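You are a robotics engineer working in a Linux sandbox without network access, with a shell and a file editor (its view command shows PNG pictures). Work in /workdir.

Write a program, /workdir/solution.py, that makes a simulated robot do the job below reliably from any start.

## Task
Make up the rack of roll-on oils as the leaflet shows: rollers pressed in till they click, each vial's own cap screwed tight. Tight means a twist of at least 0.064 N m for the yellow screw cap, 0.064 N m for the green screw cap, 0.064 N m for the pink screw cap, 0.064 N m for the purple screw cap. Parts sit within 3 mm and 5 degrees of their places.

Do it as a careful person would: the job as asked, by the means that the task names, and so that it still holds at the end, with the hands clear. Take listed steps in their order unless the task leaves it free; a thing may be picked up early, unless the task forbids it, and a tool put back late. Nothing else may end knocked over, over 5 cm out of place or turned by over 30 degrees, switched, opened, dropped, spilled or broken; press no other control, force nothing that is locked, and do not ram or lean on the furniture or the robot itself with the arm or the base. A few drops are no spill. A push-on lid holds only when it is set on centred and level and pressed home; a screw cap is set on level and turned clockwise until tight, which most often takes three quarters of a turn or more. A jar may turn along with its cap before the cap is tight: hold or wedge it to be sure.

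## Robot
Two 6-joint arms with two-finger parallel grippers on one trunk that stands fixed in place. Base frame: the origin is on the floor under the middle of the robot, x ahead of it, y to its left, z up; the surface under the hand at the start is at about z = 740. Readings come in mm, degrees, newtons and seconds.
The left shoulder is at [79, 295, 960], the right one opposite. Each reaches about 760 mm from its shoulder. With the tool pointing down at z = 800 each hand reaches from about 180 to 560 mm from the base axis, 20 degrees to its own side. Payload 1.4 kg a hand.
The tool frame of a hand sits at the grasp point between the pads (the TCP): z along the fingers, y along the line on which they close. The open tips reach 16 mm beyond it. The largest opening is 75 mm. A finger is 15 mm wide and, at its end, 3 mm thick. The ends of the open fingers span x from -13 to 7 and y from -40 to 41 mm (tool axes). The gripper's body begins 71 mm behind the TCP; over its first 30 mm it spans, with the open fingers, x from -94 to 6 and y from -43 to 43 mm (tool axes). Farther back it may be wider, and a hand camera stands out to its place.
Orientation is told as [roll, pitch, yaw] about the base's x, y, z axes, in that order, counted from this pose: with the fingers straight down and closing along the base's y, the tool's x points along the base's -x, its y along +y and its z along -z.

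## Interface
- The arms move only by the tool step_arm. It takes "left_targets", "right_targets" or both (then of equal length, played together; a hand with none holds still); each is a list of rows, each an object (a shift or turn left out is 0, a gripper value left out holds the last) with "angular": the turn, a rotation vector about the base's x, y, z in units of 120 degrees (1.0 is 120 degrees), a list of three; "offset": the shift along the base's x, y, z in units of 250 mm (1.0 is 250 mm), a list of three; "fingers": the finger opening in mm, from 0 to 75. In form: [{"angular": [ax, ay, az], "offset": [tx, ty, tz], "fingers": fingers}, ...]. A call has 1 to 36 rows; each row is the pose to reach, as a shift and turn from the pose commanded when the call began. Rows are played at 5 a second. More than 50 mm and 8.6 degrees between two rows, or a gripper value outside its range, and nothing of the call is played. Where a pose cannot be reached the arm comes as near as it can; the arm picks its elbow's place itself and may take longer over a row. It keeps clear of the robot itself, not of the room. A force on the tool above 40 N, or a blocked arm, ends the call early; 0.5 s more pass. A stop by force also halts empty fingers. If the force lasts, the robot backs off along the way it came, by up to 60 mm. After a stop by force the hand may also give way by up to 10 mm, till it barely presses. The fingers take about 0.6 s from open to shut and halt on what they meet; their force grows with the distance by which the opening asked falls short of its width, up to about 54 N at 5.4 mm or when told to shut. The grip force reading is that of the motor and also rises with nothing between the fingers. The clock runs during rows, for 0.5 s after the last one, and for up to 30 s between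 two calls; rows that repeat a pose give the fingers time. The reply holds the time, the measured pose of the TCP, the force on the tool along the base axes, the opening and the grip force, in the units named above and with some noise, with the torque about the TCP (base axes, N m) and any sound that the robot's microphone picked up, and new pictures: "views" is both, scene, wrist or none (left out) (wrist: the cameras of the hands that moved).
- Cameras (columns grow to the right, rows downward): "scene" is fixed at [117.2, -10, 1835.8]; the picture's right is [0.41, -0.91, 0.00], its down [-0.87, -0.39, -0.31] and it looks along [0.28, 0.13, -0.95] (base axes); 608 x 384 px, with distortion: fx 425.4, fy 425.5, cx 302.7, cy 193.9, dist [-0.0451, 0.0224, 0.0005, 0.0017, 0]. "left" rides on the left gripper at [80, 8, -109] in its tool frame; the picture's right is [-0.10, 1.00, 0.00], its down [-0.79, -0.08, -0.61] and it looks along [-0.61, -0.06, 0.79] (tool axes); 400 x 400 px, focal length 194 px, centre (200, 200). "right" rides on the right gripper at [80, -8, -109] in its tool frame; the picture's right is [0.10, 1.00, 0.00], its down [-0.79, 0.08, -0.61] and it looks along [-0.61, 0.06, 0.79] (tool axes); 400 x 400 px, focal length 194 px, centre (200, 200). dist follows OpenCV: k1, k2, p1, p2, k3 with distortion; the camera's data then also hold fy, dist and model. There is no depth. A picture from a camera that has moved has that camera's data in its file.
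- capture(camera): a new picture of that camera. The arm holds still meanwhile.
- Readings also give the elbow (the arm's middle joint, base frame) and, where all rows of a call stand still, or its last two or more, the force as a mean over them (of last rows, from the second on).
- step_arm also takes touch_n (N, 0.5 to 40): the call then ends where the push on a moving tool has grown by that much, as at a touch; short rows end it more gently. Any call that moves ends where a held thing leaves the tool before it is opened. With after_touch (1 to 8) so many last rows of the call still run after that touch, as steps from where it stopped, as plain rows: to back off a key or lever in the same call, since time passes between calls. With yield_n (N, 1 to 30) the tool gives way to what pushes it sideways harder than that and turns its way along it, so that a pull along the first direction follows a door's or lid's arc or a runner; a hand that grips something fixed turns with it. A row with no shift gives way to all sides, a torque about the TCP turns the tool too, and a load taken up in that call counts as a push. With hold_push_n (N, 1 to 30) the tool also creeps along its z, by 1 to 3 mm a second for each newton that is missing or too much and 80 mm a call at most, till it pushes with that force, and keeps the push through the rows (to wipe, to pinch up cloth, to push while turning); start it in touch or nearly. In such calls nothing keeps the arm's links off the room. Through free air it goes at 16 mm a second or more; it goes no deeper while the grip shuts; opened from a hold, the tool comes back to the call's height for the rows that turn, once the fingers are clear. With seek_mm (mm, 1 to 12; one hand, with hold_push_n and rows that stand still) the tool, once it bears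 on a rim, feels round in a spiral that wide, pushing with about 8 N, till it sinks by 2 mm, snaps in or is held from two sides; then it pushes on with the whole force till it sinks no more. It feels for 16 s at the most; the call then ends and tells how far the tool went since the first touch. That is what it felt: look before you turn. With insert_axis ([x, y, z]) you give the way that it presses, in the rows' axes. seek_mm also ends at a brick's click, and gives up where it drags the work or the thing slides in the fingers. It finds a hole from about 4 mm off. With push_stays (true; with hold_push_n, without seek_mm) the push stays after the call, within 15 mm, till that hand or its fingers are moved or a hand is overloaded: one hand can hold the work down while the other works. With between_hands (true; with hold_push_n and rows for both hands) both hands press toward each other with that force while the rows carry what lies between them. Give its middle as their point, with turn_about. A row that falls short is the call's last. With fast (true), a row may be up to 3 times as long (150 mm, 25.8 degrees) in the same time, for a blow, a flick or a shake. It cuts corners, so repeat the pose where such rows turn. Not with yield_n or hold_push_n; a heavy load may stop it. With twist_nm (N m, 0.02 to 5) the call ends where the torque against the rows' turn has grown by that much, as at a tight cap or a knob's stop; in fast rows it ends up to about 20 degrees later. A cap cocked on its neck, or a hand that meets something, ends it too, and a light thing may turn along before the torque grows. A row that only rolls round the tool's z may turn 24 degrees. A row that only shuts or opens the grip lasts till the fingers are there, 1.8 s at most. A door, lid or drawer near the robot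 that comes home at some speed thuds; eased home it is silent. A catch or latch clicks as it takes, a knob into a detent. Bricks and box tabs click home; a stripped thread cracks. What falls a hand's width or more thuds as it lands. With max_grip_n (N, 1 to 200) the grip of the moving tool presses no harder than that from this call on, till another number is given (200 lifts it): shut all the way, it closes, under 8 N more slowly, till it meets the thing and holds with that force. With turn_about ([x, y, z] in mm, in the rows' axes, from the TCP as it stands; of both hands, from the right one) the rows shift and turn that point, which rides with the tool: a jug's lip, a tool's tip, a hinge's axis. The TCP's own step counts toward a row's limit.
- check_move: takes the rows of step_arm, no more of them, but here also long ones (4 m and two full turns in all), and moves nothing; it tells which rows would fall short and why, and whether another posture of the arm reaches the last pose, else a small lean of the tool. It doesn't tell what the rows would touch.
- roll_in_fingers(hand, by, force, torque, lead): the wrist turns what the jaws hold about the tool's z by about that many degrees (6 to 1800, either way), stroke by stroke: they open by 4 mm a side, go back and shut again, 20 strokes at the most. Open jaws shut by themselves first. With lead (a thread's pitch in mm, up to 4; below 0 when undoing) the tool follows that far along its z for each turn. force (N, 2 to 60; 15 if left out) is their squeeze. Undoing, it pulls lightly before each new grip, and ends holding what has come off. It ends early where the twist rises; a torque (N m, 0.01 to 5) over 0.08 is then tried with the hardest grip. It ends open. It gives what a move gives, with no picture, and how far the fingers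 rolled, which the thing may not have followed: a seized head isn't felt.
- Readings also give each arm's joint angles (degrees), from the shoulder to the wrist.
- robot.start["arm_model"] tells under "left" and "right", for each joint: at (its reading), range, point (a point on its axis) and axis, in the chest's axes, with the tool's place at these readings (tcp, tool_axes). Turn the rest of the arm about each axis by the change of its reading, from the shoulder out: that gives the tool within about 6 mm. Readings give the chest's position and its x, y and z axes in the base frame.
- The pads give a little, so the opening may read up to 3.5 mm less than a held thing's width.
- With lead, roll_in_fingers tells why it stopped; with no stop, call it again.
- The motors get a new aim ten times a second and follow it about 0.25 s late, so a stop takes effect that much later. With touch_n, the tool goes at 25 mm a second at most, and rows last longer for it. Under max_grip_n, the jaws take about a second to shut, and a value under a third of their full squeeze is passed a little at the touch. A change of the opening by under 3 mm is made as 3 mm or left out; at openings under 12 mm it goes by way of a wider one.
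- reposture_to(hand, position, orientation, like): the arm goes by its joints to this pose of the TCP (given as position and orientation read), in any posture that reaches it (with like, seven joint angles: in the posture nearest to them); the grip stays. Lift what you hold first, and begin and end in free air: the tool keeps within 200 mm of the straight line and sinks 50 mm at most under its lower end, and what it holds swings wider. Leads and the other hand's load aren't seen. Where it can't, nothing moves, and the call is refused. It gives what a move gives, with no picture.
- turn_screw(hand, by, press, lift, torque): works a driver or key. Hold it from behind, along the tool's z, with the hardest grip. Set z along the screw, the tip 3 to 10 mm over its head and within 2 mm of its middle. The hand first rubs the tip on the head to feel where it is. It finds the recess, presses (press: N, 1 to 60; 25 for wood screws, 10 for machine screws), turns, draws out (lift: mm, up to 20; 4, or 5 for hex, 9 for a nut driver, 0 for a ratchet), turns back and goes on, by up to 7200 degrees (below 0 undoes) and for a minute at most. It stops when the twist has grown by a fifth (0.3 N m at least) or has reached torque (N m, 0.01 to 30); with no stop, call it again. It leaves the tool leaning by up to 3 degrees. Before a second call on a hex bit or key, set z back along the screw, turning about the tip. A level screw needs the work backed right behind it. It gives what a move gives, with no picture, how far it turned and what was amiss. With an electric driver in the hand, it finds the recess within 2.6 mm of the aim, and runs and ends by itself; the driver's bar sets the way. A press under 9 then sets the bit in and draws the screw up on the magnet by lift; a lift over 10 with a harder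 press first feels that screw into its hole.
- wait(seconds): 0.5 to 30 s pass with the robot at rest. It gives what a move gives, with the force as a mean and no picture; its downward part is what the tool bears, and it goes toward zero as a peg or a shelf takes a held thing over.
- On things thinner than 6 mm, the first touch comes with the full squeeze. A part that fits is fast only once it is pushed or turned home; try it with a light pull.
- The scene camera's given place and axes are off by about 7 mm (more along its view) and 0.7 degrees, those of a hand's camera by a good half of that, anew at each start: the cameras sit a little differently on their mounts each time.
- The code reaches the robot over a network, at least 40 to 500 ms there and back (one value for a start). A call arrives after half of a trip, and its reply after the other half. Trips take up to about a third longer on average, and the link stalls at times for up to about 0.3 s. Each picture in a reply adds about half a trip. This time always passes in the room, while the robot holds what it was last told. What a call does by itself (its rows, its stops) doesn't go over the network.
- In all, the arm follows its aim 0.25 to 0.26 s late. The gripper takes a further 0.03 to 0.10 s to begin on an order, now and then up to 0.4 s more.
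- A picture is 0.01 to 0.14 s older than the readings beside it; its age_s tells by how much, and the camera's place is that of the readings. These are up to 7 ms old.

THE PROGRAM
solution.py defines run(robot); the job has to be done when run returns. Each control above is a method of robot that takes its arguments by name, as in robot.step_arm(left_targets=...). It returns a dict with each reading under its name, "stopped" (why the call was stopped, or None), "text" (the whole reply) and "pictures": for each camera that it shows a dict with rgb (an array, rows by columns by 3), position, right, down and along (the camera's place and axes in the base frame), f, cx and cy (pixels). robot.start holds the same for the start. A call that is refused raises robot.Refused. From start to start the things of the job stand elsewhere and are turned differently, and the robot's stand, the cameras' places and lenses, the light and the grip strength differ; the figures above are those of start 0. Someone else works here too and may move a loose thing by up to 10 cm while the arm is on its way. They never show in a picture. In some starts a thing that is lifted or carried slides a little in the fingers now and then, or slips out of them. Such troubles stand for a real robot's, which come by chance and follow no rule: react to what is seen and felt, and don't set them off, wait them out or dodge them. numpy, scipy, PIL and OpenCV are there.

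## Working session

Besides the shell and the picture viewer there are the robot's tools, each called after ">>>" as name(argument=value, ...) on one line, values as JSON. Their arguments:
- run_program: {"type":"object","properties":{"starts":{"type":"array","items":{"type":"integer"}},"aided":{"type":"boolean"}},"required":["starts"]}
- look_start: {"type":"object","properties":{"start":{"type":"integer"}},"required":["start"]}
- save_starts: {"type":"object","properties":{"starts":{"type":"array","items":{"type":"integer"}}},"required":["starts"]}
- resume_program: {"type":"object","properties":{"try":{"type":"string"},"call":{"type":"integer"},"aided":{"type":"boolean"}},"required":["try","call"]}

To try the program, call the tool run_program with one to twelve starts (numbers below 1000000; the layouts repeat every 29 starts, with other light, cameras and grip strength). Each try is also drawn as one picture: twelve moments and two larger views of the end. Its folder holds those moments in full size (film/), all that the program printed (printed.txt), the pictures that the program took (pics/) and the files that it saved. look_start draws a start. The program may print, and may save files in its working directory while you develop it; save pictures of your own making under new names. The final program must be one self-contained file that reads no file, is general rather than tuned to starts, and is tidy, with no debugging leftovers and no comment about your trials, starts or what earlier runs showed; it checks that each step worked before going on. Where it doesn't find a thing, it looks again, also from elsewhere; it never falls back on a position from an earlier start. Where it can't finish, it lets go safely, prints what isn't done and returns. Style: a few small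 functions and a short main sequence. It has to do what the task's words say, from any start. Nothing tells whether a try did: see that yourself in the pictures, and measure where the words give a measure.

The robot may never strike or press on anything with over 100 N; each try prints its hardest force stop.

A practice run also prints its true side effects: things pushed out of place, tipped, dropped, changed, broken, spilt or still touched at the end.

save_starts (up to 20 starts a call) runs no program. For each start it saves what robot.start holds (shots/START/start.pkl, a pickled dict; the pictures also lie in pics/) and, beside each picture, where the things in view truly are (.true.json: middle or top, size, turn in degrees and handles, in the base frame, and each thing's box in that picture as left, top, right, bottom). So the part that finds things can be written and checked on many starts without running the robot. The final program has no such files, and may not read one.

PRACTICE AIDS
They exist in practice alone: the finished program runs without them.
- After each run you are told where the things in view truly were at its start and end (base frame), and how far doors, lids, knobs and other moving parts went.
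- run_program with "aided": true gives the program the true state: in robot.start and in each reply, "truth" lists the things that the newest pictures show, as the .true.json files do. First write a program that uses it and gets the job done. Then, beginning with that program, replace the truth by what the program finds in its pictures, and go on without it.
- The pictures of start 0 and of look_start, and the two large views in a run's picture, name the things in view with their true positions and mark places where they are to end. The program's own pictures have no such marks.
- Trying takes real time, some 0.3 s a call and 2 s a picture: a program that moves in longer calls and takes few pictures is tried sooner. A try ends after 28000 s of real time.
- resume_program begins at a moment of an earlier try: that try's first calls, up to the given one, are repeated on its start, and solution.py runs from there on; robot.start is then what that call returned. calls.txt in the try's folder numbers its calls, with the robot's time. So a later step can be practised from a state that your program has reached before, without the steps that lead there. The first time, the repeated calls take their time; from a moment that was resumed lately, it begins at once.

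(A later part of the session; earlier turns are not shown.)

```bash
cd /workdir; ls dev dev/src; wc -l dev/src/*
```

```text
dev:
__pycache__
audit.py
build.py
core.py
cv.py
cv2_.py
cv3.py
devhooks.py
e1.py
e2.py
e3.py
e4.py
e5.py
ed1.py
ed2.py
edge.py
edge2.py
ends.pkl
errm.py
errm2.py
exp1.py
exp10.py
exp11.py
exp12.py
exp13.py
exp2.py
exp3.py
exp4.py
exp5.py
exp6.py
exp7.py
exp7b.py
exp8.py
exp9.py
exp9b.py
exp9c.py
fitpose.py
found.pkl
found0.pkl
found1.pkl
kin0.py
lg.py
lib.py
mech.py
mk_views.py
mont.py
off.py
ov.py
ovl.py
poses.pkl
rp.py
sets.pkl
src
src_024
src_027
src_031
src_032
src_033
src_034
src_037
stretch.pkl
sub.py
summ.py
survey.pkl
survey_old.pkl
sv.py
t1.py
t10.py
t11.py
t12.py
t13.py
t14.py
t15.py
t16.py
t17.py
t18.py
t19.py
t2.py
t20.py
t21.py
t22.py
t23.py
t24.py
t25.py
t26.py
t27.py
t28.py
t29.py
t3.py
t30.py
t31.py
t32.py
t33.py
t34.py
t35.py
t36.py
t37.py
t38.py
t39.py
t4.py
t40.py
t41.py
t42.py
t43.py
t44.py
t45.py
t46.py
t47.py
t48.py
t49.py
t5.py
t50.py
t51.py
t52.py
t53.py
t54.py
t55.py
t56.py
t57.py
t58.py
t59.py
t6.py
t60.py
t61.py
t62.py
t63.py
t64.py
t65.py
t66.py
t67.py
t68.py
t69.py
t7.py
t70.py
t71.py
t72.py
t73.py
t74.py
t75.py
t76.py
t77.py
t78.py
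t79.py
t8.py
t80.py
t81.py
t82.py
t83.py
t84.py
t9.py
tr.py
trace.py
unused.py
views.pkl

dev/src:
10_basics.py
20_arm_model.py
30_picture.py
40_calibration.py
50_arm.py
60_room.py
65_parts.py
68_plan.py
70_job.py
80_steps.py
   92 dev/src/10_basics.py
   79 dev/src/20_arm_model.py
  133 dev/src/30_picture.py
  350 dev/src/40_calibration.py
  134 dev/src/50_arm.py
  159 dev/src/60_room.py
  258 dev/src/65_parts.py
  186 dev/src/68_plan.py
  328 dev/src/70_job.py
  194 dev/src/80_steps.py
 1913 total
```

```bash
cd /workdir/dev; cat src/10_basics.py src/20_arm_model.py src/30_picture.py
```

```text
"""Makes up the rack of roll-on oils. Units: mm, degrees, newtons. Poses are 4 x 4 matrices in the base frame."""
from contextlib import suppress
from copy import copy
from dataclasses import dataclass, replace
from functools import cache
from itertools import permutations

import cv2
import numpy as np

LEFT, RIGHT = 1, -1
HAND = {LEFT: 'left', RIGHT: 'right'}
COLOURS = ('yellow', 'green', 'pink', 'purple')
TABLE_Z, BOARD_Z = 740.0, 749.0
UP = np.array([0.0, 0.0, 1.0])

# Half length, half width, foot and top of the boxes. Their frames lie at z = 0, with x along the box.
BOXES = {'board': (340, 120, TABLE_Z, BOARD_Z), 'base': (119, 28, BOARD_Z, 777),
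         'plate': (113, 23, BOARD_Z, 763), 'block': (88, 16, BOARD_Z, 762)}
SLOT_X = dict(zip(COLOURS, (-84.0, -28.0, 28.0, 84.0)))
FLOOR_Z, LEDGE_Z, RACK_TOP, BLOCK_FLOOR_Z, DOT_RADIUS = 755.0, 771.0, 785.0, 754.0, 11.0


class Trouble(Exception):
    """A step did not work out."""


# ---------------------------------------------------------------- geometry

def unit(v):
    v = np.asarray(v, float)
    return v / (np.linalg.norm(v, axis=-1, keepdims=True) + 1e-12)


def turn(x=0.0, y=0.0, z=0.0):
    """The pose that turns by a rotation vector."""
    pose = np.eye(4)
    pose[:3, :3] = cv2.Rodrigues(np.radians([x, y, z], dtype=float))[0]
    return pose


def shift(x=0.0, y=0.0, z=0.0):
    pose = np.eye(4)
    pose[:3, 3] = x, y, z
    return pose


def inverse(pose):
    return np.linalg.inv(pose)


def carry(pose, points):
    return np.asarray(points, float) @ pose[:3, :3].T + pose[:3, 3]


def turn_between(start, end):
    """The rotation vector that takes one pose's axes to the other's."""
    return np.degrees(cv2.Rodrigues(end[:3, :3] @ start[:3, :3].T)[0].ravel())


def blend(start, end, share):
    pose = turn(*share * turn_between(start, end)) @ start
    pose[:3, 3] = start[:3, 3] + share * (end[:3, 3] - start[:3, 3])
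    return pose


def about(point, pose):
    """A turn about a point instead of the origin."""
    return shift(*point) @ pose @ shift(*-np.asarray(point, float))


def ring(count):
    angle = np.linspace(0, 2 * np.pi, count, endpoint=False)
    return np.c_[np.cos(angle), np.sin(angle), np.zeros(count)]


def combinations(*values):
    return np.stack(np.meshgrid(*values, indexing='ij'), -1).reshape(-1, len(values)).astype(float)


def ramp(value, zero, one):
    return np.clip((value - zero) / (one - zero), 0, 1)


FINGERS_DOWN = turn(y=180)


def tool_pose(position, heading, lean=0.0):
    """The tool at a position, its fingers leaning from straight down toward the heading."""
    return shift(*position) @ turn(z=heading) @ turn(y=-lean) @ FINGERS_DOWN


# ---------------------------------------------------------------- arm and gripper

JOINT_LOW = np.array([-148.0, -88, 18, -88, 2, -118])
JOINT_HIGH = np.array([173.0, 118, 175, 88, 178, 118])
LINKS = ((20, 0, 0), (0, 0, 264), (245, 0, 60), (0, 0, -74), (0, 0, 0), (-44, 0, -166.3))
WRIST_TO_TCP = np.array([44.0, 0, 166.3])

# A finger's thickness and the x of its back edge, by the distance from its tip. Its front face is flat.
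TIP_Z, FINGER_FRONT = 14.5, 7.0
FINGER_DEPTH = (0, 4, 10, 16, 22, 30, 40, 55, 68, 82)
FINGER_THICK = (2, 2.7, 3.75, 4.8, 5.8, 7.6, 11, 17, 21, 24)
FINGER_BACK = (-8, -11.6, -17, -21, -24.7, -29.6, -36, -50, -70, -94)

FOCAL, CENTRE, PIXELS = 194.1, 199.5, 400


def shoulder(side):
    return np.array([60.0, 300.0 * side, 960.0])


def forward(side, q):
    """The tool's pose at joint angles q, with each joint's point and axis."""
    axes = ((0, 0, -side), (0, 1, 0), (0, 1, 0), (0, 1, 0), (side, 0, 0), (0, 0, side))
    pose, joints = shift(*shoulder(side)), []
    for axis, angle, link in zip(np.array(axes, float), q - np.array([0, 0, 90, 90, 90, 0]), LINKS):
        joints.append((pose[:3, 3], pose[:3, :3] @ axis))
        pose = pose @ turn(*axis * angle) @ shift(*link)
    return pose @ FINGERS_DOWN, np.array(joints)


def backward(side, poses):
    """The joint angles of one or many poses; not a number where the arm is too short."""
    axes = poses[..., :3, :3]
    wrist = poses[..., :3, 3] - axes @ WRIST_TO_TCP - shoulder(side)
    swing = np.arctan2(wrist[..., 1], wrist[..., 0])
    cos, sin = np.cos(swing)[..., None], np.sin(swing)[..., None]
    flipped = axes * [-1, 1, -1]
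    outward = cos * flipped[..., 0, :] + sin * flipped[..., 1, :]
    across = cos * flipped[..., 1, :] - sin * flipped[..., 0, :]
    pitch = np.arctan2(outward[..., 2], flipped[..., 2, 2])
    x = np.hypot(wrist[..., 0], wrist[..., 1]) - 20 + 74 * np.sin(pitch)
    z = wrist[..., 2] + 74 * np.cos(pitch)
    upper, fore = 264.0, np.hypot(245, 60)
    with np.errstate(invalid='ignore'):
        bend = np.arccos((x * x + z * z - upper ** 2 - fore ** 2) / (2 * upper * fore))
    lift = np.arctan2(x, z) - np.arctan2(fore * np.sin(bend), upper + fore * np.cos(bend))
    elbow = bend + np.arctan2(60, 245)
    return np.degrees(np.stack([-side * swing, lift, elbow, pitch - lift - elbow + np.pi,
                                np.pi / 2 - side * np.arcsin(np.clip(across[..., 2], -1, 1)),
                                side * np.arctan2(across[..., 0], across[..., 1])], -1))


def weight_levers(side, q):
    """The lever of the hand's weight about each joint, in units of 100 mm."""
    tool, joints = forward(side, q)
    return (np.cross(carry(tool, (-44, 0, -106)) - joints[:, 0], -UP) * joints[:, 1]).sum(1) / 100


def camera_mount(side):
    """The hand camera in the tool's frame, by design: x to the picture's right, y down it, z along the view."""
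    along = unit([-0.609, -0.0597 * side, 0.791])
    right = unit(np.cross([-0.787, -0.077 * side, -0.612], along))
    mount = shift(80, 8 * side, -109.5)
    mount[:3, :3] = np.c_[right, np.cross(along, right), along]
    return mount


def finger_corners(opening, depths=FINGER_DEPTH):
    """The corners of both fingers' cross sections: finger, section, corner, xyz."""
    thick, back = np.interp(depths, FINGER_DEPTH, FINGER_THICK), np.interp(depths, FINGER_DEPTH, FINGER_BACK)
    one = np.array([[(x, opening / 2 + y, TIP_Z - d) for x, y in ((FINGER_FRONT, 0), (FINGER_FRONT, t), (b, t), (b, 0))]
                    for d, t, b in zip(depths, thick, back)])
    return np.array([one, one * [1, -1, 1]])


def box_corners(xs, ys, zs):
    return np.array([(x, y, z) for x in xs for y in ys for z in zs], float)


# ---------------------------------------------------------------- pictures

BOARD_CHROMA, GRIPPER_CHROMA = (-0.25, -0.13), (-0.045, -0.07)


def project(camera, points):
    """The pixels of points, for one camera or many; those behind the camera land far outside the picture."""
    seen = (points - camera[..., None, :3, 3]) @ camera[..., :3, :3]
    return seen[..., :2] / np.maximum(seen[..., 2:], 1.0) * FOCAL + CENTRE


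def on_level(camera, pixels, z):
    """Where the rays of pixels meet the height z."""
    pixels = np.asarray(pixels, float)
    rays = np.concatenate([(pixels - CENTRE) / FOCAL, np.ones_like(pixels[..., :1])], -1) @ camera[:3, :3].T
    return camera[:3, 3] + rays * (z - camera[2, 3]) / np.minimum(rays[..., 2:], -1e-3)


def sample(image, pixels, outside=0.0):
    """An image's values at pixels, between the grid points too."""
    flat = pixels.reshape(-1, 2).astype(np.float32)
    rows = np.resize(flat, (len(flat) // 1024 + 1, 1024, 2))
    values = cv2.remap(image, rows, None, cv2.INTER_LINEAR, borderValue=(outside,) * 4)
    return values.reshape(-1, *image.shape[2:])[:len(flat)].reshape(*pixels.shape[:-1], *image.shape[2:])


def paint(mask, pixels):
    """Fills the convex hull of pixels."""
    hull = cv2.convexHull(np.round(np.clip(pixels.reshape(-1, 2), -2000, 2000) * 8).astype(np.int32))
    cv2.fillConvexPoly(mask, hull, 1, shift=3)


def grow(mask, by):
    return cv2.dilate(mask.astype(np.uint8), cv2.getStructuringElement(cv2.MORPH_ELLIPSE, (2 * by + 1,) * 2))


class Picture:
    """A hand camera's picture with its colour layers, each from 0 to 1."""

    def __init__(self, side, rgb, q, opening, cast):
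        self.side, self.q, self.opening = side, q, opening
        self.rgb = rgb
        self.levers = weight_levers(side, q)
        self.camera = self.tool = self.free = self.clear = None
        self.cast = colour_cast(rgb, cast)
        red, blue, self.light = chroma(rgb, self.cast)
        warmth, tint = red + 0.45 * blue, np.hypot(red + 0.03, blue + 0.08)
        self.layers = {
            'board': ramp(red, -0.02, -0.14) * ramp(red, -0.6, -0.45) * ramp(blue, -0.5, -0.35) * ramp(blue, 0.17, 0.07),
            'wood': ramp(red, 0.02, 0.1) * ramp(blue, -0.14, -0.24) * ramp(warmth, 0.16, 0.1) * ramp(warmth, -0.25, -0.1),
            'plate': ramp(warmth, 0.07, 0.13) * ramp(warmth, 0.36, 0.28) * ramp(blue, -0.08, -0.16),
            'white': ramp(tint, 0.14, 0.05) * ramp(self.light, 3.8, 4.2),
            'oil': ramp(warmth, -0.04, -0.09) * ramp(blue, -0.18, -0.28) * ramp(red, -0.2, -0.1) * ramp(blue, -1.0, -0.75),
            'pale': ramp(red, -0.17, -0.08) * ramp(red, 0.15, 0.08) * ramp(blue, -0.07, -0.13) * ramp(self.light, 3.6, 4.0),
            'glare': ramp(self.light, 5.35, 5.5),
            'yellow': ramp(blue, -0.6, -0.95) * ramp(warmth, -0.08, -0.2) * ramp(red, -0.15, 0.0),
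            'green': ramp(red + blue, -0.55, -0.9) * ramp(red, -0.05, -0.25),
            'pink': ramp(red + blue, 0.1, 0.38) * ramp(red - blue, 0.0, 0.15),
            'purple': ramp(blue, 0.02, 0.3) * ramp(blue - red, -0.1, 0.05),
            'dark': ramp(self.light, 4.5, 3.9) * ramp(tint, 0.3, 0.2)}
        self.edges = edge_field(rgb)
        self.layers['band'] = np.maximum.reduce([0.8 * self.layers['white'], *(self.layers[colour] for colour in COLOURS)])

    def place(self, tool, camera, margin=2):
        """Takes note of where the picture was taken and of which pixels the gripper leaves free."""
        self.tool, self.camera = tool, camera
        hidden = np.zeros((PIXELS, PIXELS), np.uint8)
        for finger in project(camera, carry(tool, finger_corners(self.opening))):
            for section in range(len(finger) - 1):
                paint(hidden, finger[section:section + 2])
        paint(hidden, project(camera, carry(tool, box_corners((-94, 9), (-52, 52), (-64, -135)))))
        self.free = self.clear = 1 - grow(hidden, margin).astype(np.float32)

    def without(self, bodies):
        """The same picture, in which the colours of bodies do not count."""
        hidden, same = np.zeros((PIXELS, PIXELS), np.uint8), copy(self)
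        for points in bodies:
            paint(hidden, project(self.camera, points))
        same.free = self.free * (1 - grow(hidden, 1))
        return same


def chroma(rgb, cast):
    """The logarithms of red over green, of blue over green and of the brightness, with the camera's cast taken out."""
    logs = np.log(cv2.GaussianBlur(rgb.astype(np.float32), (0, 0), 0.7) * np.exp([-cast[0], 0, -cast[1]], dtype=np.float32) + 6)
    return logs[..., 0] - logs[..., 1], logs[..., 2] - logs[..., 1], logs.mean(2)


def edge_field(rgb):
    """At each pixel, a vector at twice the angle of the colour's slope, about 1 long on an edge of any contrast."""
    logs = np.log(rgb.astype(np.float32) + 6)
    slope = (cv2.Sobel(logs, -1, 1, 0) + 1j * cv2.Sobel(logs, -1, 0, 1)) / 8
    doubled = (slope ** 2).mean(2) / (cv2.GaussianBlur((np.abs(slope) ** 2).mean(2), (0, 0), 1.3) + 0.0004)
    return np.dstack([doubled.real, doubled.imag]).astype(np.float32)


def colour_cast(rgb, last):
    """The camera's colour cast: roughly from the grey gripper, then from the board if enough of it shows."""
    gripper = rgb[310:395, 160:240].mean((0, 1)) + 0.1
    cast = rough = np.log(gripper[::2] / gripper[1]) - GRIPPER_CHROMA
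    for radius in (0.11, 0.08, 0.06, 0.06):
        red, blue, light = chroma(rgb[:260:2, ::2], cast)
        off = np.dstack([red, blue])[light > 3.5] - BOARD_CHROMA
        near = off[np.linalg.norm(off, axis=1) < radius]
        if len(near) < 800:
            return rough if last is None else last
        cast = cast + near.mean(0)
    return cast


def exact_edges(picture, pixels, normals):
    """Where, near pixels, the colour is half way from one side's to the other's; and how much the sides differ."""
    steps = np.arange(-2.75, 2.8, 0.25)
    colours = sample(picture.rgb.astype(np.float32), pixels[:, None] + steps[:, None] * normals[:, None])
    first, last = colours[:, :3].mean(1, keepdims=True), colours[:, -3:].mean(1, keepdims=True)
    contrast = ((last - first) ** 2).sum(2)
    share = np.clip(((colours - first) * (last - first)).sum(2) / (contrast + 1), -0.2, 1.2)
    offset = np.clip(2.875 - 0.25 * share.sum(1), -1.5, 1.5)
    return pixels + offset[:, None] * normals, np.sqrt(contrast[:, 0])


def find_edges(picture, layer, pixels, normals, span):
    """Looks along normals for where a layer rises. Gives the edges' pixels and which of them are sound."""
    steps = np.arange(-span - 3, span + 3.1, 0.5)
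    sums = np.cumsum(sample(layer, pixels[:, None] + steps[:, None] * normals[:, None]), 1)
    rise = (sums[:, 12:] - sums[:, 6:-6] - sums[:, 6:-6] + sums[:, :-12]) / 6
    offsets = steps[6:-6] + 0.25
    best = np.argmax(rise - 0.25 * np.abs(offsets) / span, 1)
    edges, contrast = exact_edges(picture, pixels + offsets[best, None] * normals, normals)
    inside = ((edges > 3) & (edges < PIXELS - 4)).all(1)
    return edges, (rise[np.arange(len(best)), best] > 0.45) & (contrast > 15) & inside
```

```bash
cd /workdir/dev; cat src/70_job.py
```

```text
# ---------------------------------------------------------------- hands at work

SURVEY = {LEFT: ((340, 440, -30, -15), (500, 440, -90, -15), (500, 260, -120, -15), (500, 150, -25, 25),
                 (500, 80, 90, -15), (500, 200, 90, -15), (500, 380, 120, -15)),
          RIGHT: ((420, -380, -90, -15), (420, -140, -90, -15), (340, -20, 0, 0), (500, -280, 0, 25),
                  (500, -320, 90, -15), (540, -260, 120, -15), (500, -140, 120, -15))}
SURVEY_CHANGES = ((0, 0, 0, 0), (-50, 50, 15, 25), (-50, -50, 15, -25))
SQUEEZE = {'vial': 25, 'roller': 30, 'cap': 20, 'plate': 30, 'base': 25}
PECKS = [np.zeros(3), *2.5 * ring(6)[[0, 3, 1, 4, 2, 5]], *4.5 * ring(4)]


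@dataclass
class Load:
    """A part in an arm's fingers: its pose in the tool's frame, the tool's pose when it was taken, and the seat that it is in."""
    arm: Arm
    part: Part
    grip: Grip
    hold: np.ndarray
    origin: np.ndarray
    seat: np.ndarray = None


def in_place(box, pictures, with_ends=True):
    """Whether pictures have shown a box's sides and ends where they are thought to be."""
    sides, ends = sum(picture.support[box] for picture in pictures)
    return sides >= 15 and (ends >= 5 or not with_ends)


class Bench:
    """Both arms and what they know of the room."""

    def __init__(self, robot):
        self.calibration = Calibration()
        self.room = Room(self.calibration)
        self.arms = {side: Arm(robot, side, self.calibration) for side in HAND}
        self.refused, self.load, self.busy, self.failures, self.unsure = robot.Refused, None, None, 0, True

    # ------------------------------------------------------------ going and looking

    def park(self, arm):
        if np.linalg.norm(forward(arm.side, arm.aim)[0][:3, 3] - PARKED[arm.side][:3, 3]) > 70:
            self.travel(arm, PARKED[arm.side], 75)

    def go(self, arm, pose, fingers=None):
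        self.park(self.arms[-arm.side])
        self.busy = arm.side
        self.travel(arm, pose, fingers)

    def travel(self, arm, pose, fingers):
        """Takes the tool to a pose through free air, over the things on the way."""
        start, end = arm.aim, self.calibration.readings(arm.side, pose)
        carried, best = (self.load.part,) if self.load and self.load.arm is arm else (), None
        for lift in (0, 3, 6, 9, 13, 18):
            raised = np.array([0, -lift, 0, 0, 0, 0])
            path = joint_path(arm.side, [start, start + raised, end + raised, end] if lift else [start, end])
            tools = np.array([self.calibration.tool(arm.side, q) for q in [start, *joint_path(arm.side, [start, *path], 10)]])
            gaps = self.room.hand_gaps(arm.side, tools, max(arm.opening, fingers or 0), carried).min(0)
            if carried:
                gaps = np.min([gaps, *self.room.gaps(tools @ self.load.hold, self.load.part.skin(), carried)], 0)
            steps = np.arange(len(gaps))
            shortfall = (np.minimum(22, np.minimum(gaps[0] - 3 + steps, gaps[-1] - 3 + steps[::-1])) - gaps).max()
            if best is None or shortfall < best[0]:
                best = shortfall, path
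            if shortfall <= 0:
                break
        arm.play(arm.paced(best[1]) + best[1][-1:], fingers)

    def viewpoint(self, arm, tool):
        """A pose farther off than hovering over a tool's pose, where the open hand has room."""
        views = np.array([shift(z=HOVER + up) @ tool @ shift(z=-back) for up, back in ((70, 0), (45, 35), (25, 45), (25, 0), (0, 0))])
        gaps = self.room.hand_gaps(arm.side, views, 75).min(0)
        leeway = self.calibration.leeway(arm.side, views)
        return views[np.argmax(np.minimum(gaps, 15) + np.minimum(leeway, 10) - 99 * (leeway < 3))]

    def look(self, arm, box=None):
        """Takes a picture and learns from it; a box that is named is measured anew."""
        for name in self.calibration.boxes - {'board'}:
            self.calibration.loosen(name, (3, 3, 1) if name == box else (0.5, 0.5, 0.2))
        picture = arm.picture()
        picture.support = self.calibration.learn(picture, [*self.calibration.boxes] + ['tool'] * (arm.opening > 70), (9, 4, 2))
        self.room.follow_base()
        if self.load:
            self.check_load(picture)
        return picture

    def look_round(self, part):
        """Close pictures of a part from three sides."""
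        pictures, side = [], self.busy
        for _ in range(3):
            side, tool = next_view(self.room, part, side, pictures)
            self.go(self.arms[side], tool, 75)
            pictures.append(self.look(self.arms[side]))
        return pictures

    def close_in(self, arm, at_base, heights, fingers=None):
        """Comes down over a pose that goes with the base, measuring the base on the way."""
        pictures = []
        for height in heights:
            self.go(arm, shift(z=height) @ at_base(), fingers)
            pictures.append(self.look(arm, 'base'))
            if len(pictures) == 1 and not in_place('base', pictures):
                self.go(arm, self.viewpoint(arm, shift(z=height - HOVER) @ at_base()))
                pictures.append(self.look(arm, 'base'))
            if not in_place('base', pictures, not self.calibration.plate_seated):
                raise Trouble('the base is no longer where it was')

    def tour(self, change):
        """Pictures of the whole table from both hands' cameras."""
        pictures = []
        for side, arm in self.arms.items():
            for x, y, heading, lean in SURVEY[side]:
                pose = tool_pose(np.add((x, y, 930), change[:3]), heading + change[3], lean)
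                if self.calibration.leeway(side, pose) > 1:
                    self.go(arm, pose, 75)
                    pictures.append(arm.picture())
        return pictures

    def find_boxes(self, pictures):
        if 'board' not in self.calibration.boxes:
            for side in HAND:
                self.calibration.find_fingers([picture for picture in pictures if picture.side == side])
            self.calibration.find_board(pictures)
        for picture in pictures:
            self.calibration.place(picture, 8)
        for name in ('base', 'block') if self.calibration.plate_seated else ('base', 'block', 'plate'):
            self.calibration.set_box(name, search_box(self.calibration, name, pictures)[0])
        for picture in pictures:
            self.calibration.learn(picture, [*self.calibration.boxes, 'tool'], (8, 4, 2))
        self.room.leaflet = search_leaflet(pictures)

    def survey(self):
        """Finds all that is not in the rack yet. What is missing is looked for again from elsewhere."""
        room, pictures = self.room, []
        for count in range(len(SURVEY_CHANGES)):
            fresh = self.tour(SURVEY_CHANGES[(count + self.failures // 2) % len(SURVEY_CHANGES)])
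            self.find_boxes(fresh)
            room.follow_base()
            pictures = fresh + pictures[:len(fresh)]
            for part in room.loose():
                part.pose = None
            for part in room.loose():
                part.pose = search_part(room, part, pictures)
            if all(part.pose is not None for part in room.loose()):
                break
        vials = room.loose('vial')
        shares = [dict(zip(COLOURS, np.zeros(4) if vial.pose is None else band_colours(vial, apart(room, vial, pictures))))
                  for vial in vials]
        order = max(permutations(vial.colour for vial in vials), key=lambda order: sum(map(dict.get, shares, order)))
        for vial, colour in zip(vials, order):
            vial.colour = colour

    def sees(self, camera, part):
        """Whether a camera has a part in its picture, with nothing in between."""
        return np.abs(project(camera, part.middle[None]) - CENTRE).max() < 190 and self.room.in_sight(part, camera[None, :3, 3])[0]

    def locate(self, part, pictures, newest=1):
        """Measures a part's pose in close pictures, of which the newest must bear it out."""
        if part.kind in BOXES:
            if not in_place(part.kind, pictures[-1:], part.kind == 'plate'):
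                raise Trouble(f'the {part.name} is no longer where it was')
            part.pose = self.room.box_part(part.kind).pose
            return
        pictures = apart(self.room, part, [picture for picture in pictures if self.sees(picture.camera, part)] or pictures)
        pose = settle(part, fit_at_rest(self.room, part, part.middle, pictures), pictures[-2:])
        if likeness(replace(part, pose=pose), pictures[-newest:]) < FAIR[part.kind] or self.room.is_taken(part, pose):
            raise Trouble(f'the {part.name} is no longer where it was')
        part.pose = pose
        if part.kind == 'vial':
            shares = band_colours(part, pictures)
            if shares.max() > 0.05 + shares[COLOURS.index(part.colour)]:
                raise Trouble(f'the {part.name} has another colour')

    def review(self, part, seat):
        """Looks from three sides whether a part is in a seat, and takes note of that."""
        part.seat = seat
        self.room.follow_base()
        if likeness(part, self.look_round(part), 2) < IN_SEAT[part.kind]:
            part.seat = part.pose = None

    # ------------------------------------------------------------ taking and putting

    def tool_for(self, arm, part, frame, grip, but=()):
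        tools, costs = best_tools(self.room, arm.side, part, frame, [grip], but)
        return tools[0] if np.isfinite(costs[0]) else None

    def approach(self, part, seat, but, boldness):
        """Plans a part's next move and hovers over it, planning anew if it lies otherwise than thought."""
        round_about, near, hidden = [], [], False
        for _ in range(6):
            if (hidden or part.pose[2, 2] < 0.99) and not round_about:
                round_about, near = self.look_round(part), []
                self.locate(part, round_about, 3)
            goal = self.calibration.box('base') @ seat
            side, grip, place = next_move(self.room, part, goal, but, boldness)
            arm, planned = self.arms[side], part.pose
            tool = self.tool_for(arm, part, grip.frame(part), grip)
            hidden = part.kind not in BOXES and not self.sees(shift(z=HOVER) @ tool @ camera_mount(side), part)
            if hidden and not round_about:
                continue
            for far in (True, False):
                self.go(arm, self.viewpoint(arm, tool) if far else shift(z=HOVER) @ tool, 75 if far else grip.opening)
                near = [*near[-2:], self.look(arm, part.kind)]
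                self.locate(part, round_about + near)
                before, tool = tool, self.tool_for(arm, part, grip.frame(part), grip)
                if tool is None or part.pose[:3, 2] @ planned[:3, 2] < 0.9 or np.linalg.norm((tool - before)[:3, 3]) > 25:
                    break
            else:
                return arm, grip, tool, None if place is goal else place
        raise Trouble(f'it stays unclear how the {part.name} lies')

    def pick(self, arm, part, grip, tool):
        arm.slide(shift(z=HOVER - 5) @ tool)
        high = arm.ease(tool)
        if 2 < high < 6:
            high = arm.ease(shift(z=-high) @ tool) - high
        if high > 3.5:
            raise Trouble(f'the fingers met something on their way to the {part.name}')
        arm.grip(0, SQUEEZE[part.kind], 6)
        low, high = (WIDTH[part.kind] - 6, grip.opening - 6) if grip.loose else (WIDTH[part.kind] - 3.5, WIDTH[part.kind] + 1.5)
        if not low < arm.opening < high:
            raise Trouble(f'the fingers did not close on the {part.name}')
        off = inverse(arm.tool) @ tool
        kept = shift(off[0, 3], 0, off[2, 3]) @ turn(y=turn_between(np.eye(4), off)[1])
        hold = kept @ (inverse(tool) @ part.pose if grip.loose else grip.hold)
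        self.load = Load(arm, part, replace(grip, hold=kept @ grip.hold), hold, arm.tool)
        self.calibration.boxes.discard(part.kind)
        arm.rise(12)
        self.check_load(arm.picture())

    def check_load(self, picture):
        """Makes sure that the load sits in the fingers as it was taken."""
        arm, part = self.load.arm, self.load.part
        if arm.opening < WIDTH[part.kind] - 6 or part.kind not in BOXES and has_slid(part, self.load.hold, picture):
            raise Trouble(f'the {part.name} has slid in the fingers')

    def release(self):
        arm, part = self.load.arm, self.load.part
        part.pose, part.seat, self.load = arm.tool @ self.load.hold, self.load.seat, None
        arm.grip(arm.opening + min(SPARE[part.kind], 13))
        arm.rise()

    def confirm(self, arm, part):
        """Makes sure that a part that was left in the rack is there."""
        if likeness(part, [self.look(arm, 'base')], 2) < IN_SEAT[part.kind]:
            self.review(part, part.seat)
        if part.seat is None:
            raise Trouble(f'the {part.name} is not in its place')

    def tool_at(self, place, but=()):
        """The tool's pose that has the load at a place."""
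        return best_tools(self.room, self.load.arm.side, self.load.part, place, [self.load.grip], but)[0][0]

    def put_down(self, tool):
        arm = self.load.arm
        self.go(arm, shift(z=HOVER) @ tool)
        arm.ease(shift(z=-1) @ tool)
        self.release()

    def fetch(self, part, seat, but):
        """Takes a part up in a grip that suits its seat, after standing it up or bringing it nearer if need be."""
        for count in range(7):
            arm, grip, tool, place = self.approach(part, seat, but, max(self.failures + count // 2 - 1, 0))
            self.pick(arm, part, grip, tool)
            if place is None:
                return arm
            self.put_down(self.tool_at(place))
        raise Trouble(f'the {part.name} does not stand up')

    def hover(self, seat, but, entry):
        """Brings the load over its seat, measuring where the base is. Gives the tool's pose at the seat."""
        def at_seat():
            return self.tool_at(self.calibration.box('base') @ seat, but)

        self.close_in(self.load.arm, at_seat, (entry + 35, entry + 6))
        return at_seat()

    def lower_in(self, seat, but, entry, depth, limit):
        """Lowers the load from above the rim, here and there round about, till it sinks in. Gives the tool's pose at the seat."""
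        arm, tool = self.load.arm, self.hover(seat, but, entry)
        for peck in PECKS:
            arm.ease(shift(*peck + UP * entry) @ tool, 4)
            if arm.ease(shift(*peck + UP * depth) @ tool, 2) < limit:
                self.load.seat = seat
                return shift(*peck) @ tool
            arm.slide(shift(*peck + UP * entry) @ tool, 4)
        raise Trouble(f'the {self.load.part.name} does not go in')

    def take_hold(self, part, force, but):
        """Sets the open fingers round a part in the rack. Gives the arm and the poses of a clockwise turn."""
        side, sweep = best_sweep(self.room, part, force, but)
        arm, planned = self.arms[side], part.pose
        self.close_in(arm, lambda: shift(*(part.pose - planned)[:3, 3]) @ sweep[0], (HOVER, 22), WIDTH[part.kind] + SPARE[part.kind])
        sweep = shift(*(part.pose - planned)[:3, 3]) @ sweep
        if arm.ease(sweep[0], 4) > 4:
            raise Trouble(f'the fingers met something on their way to the {part.name}')
        return arm, sweep

    def let_go(self):
        """After trouble: eases off, leaves a load in its seat or puts it back where it was taken, and lifts the hands clear."""
        for arm in self.arms.values():
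            with suppress(Trouble):
                arm.play(list(np.linspace(arm.aim, arm.q, 5)))
            mine = self.load is not None and self.load.arm is arm
            if mine and (self.load.seat is not None or arm.opening < 8):
                self.load.part.seat, self.load, mine = self.load.seat, None, False
            with suppress(Trouble):
                if not mine:
                    arm.grip(max(arm.opening, 20) + 12)
                if arm.tool[2, 3] < 900:
                    arm.rise()
            arm.reposture(forward(arm.side, arm.q)[0])
        if self.load:
            self.put_down(self.load.origin)

    def retire(self):
        """Brings both hands, empty, back to where they began."""
        for _ in range(3):
            with suppress(Trouble, self.refused):
                if self.unsure:
                    self.let_go()
                self.unsure = True
                for arm in self.arms.values():
                    self.park(arm)
                for arm in self.arms.values():
                    self.travel(arm, self.calibration.tool(arm.side, arm.home), 75)
                return
```

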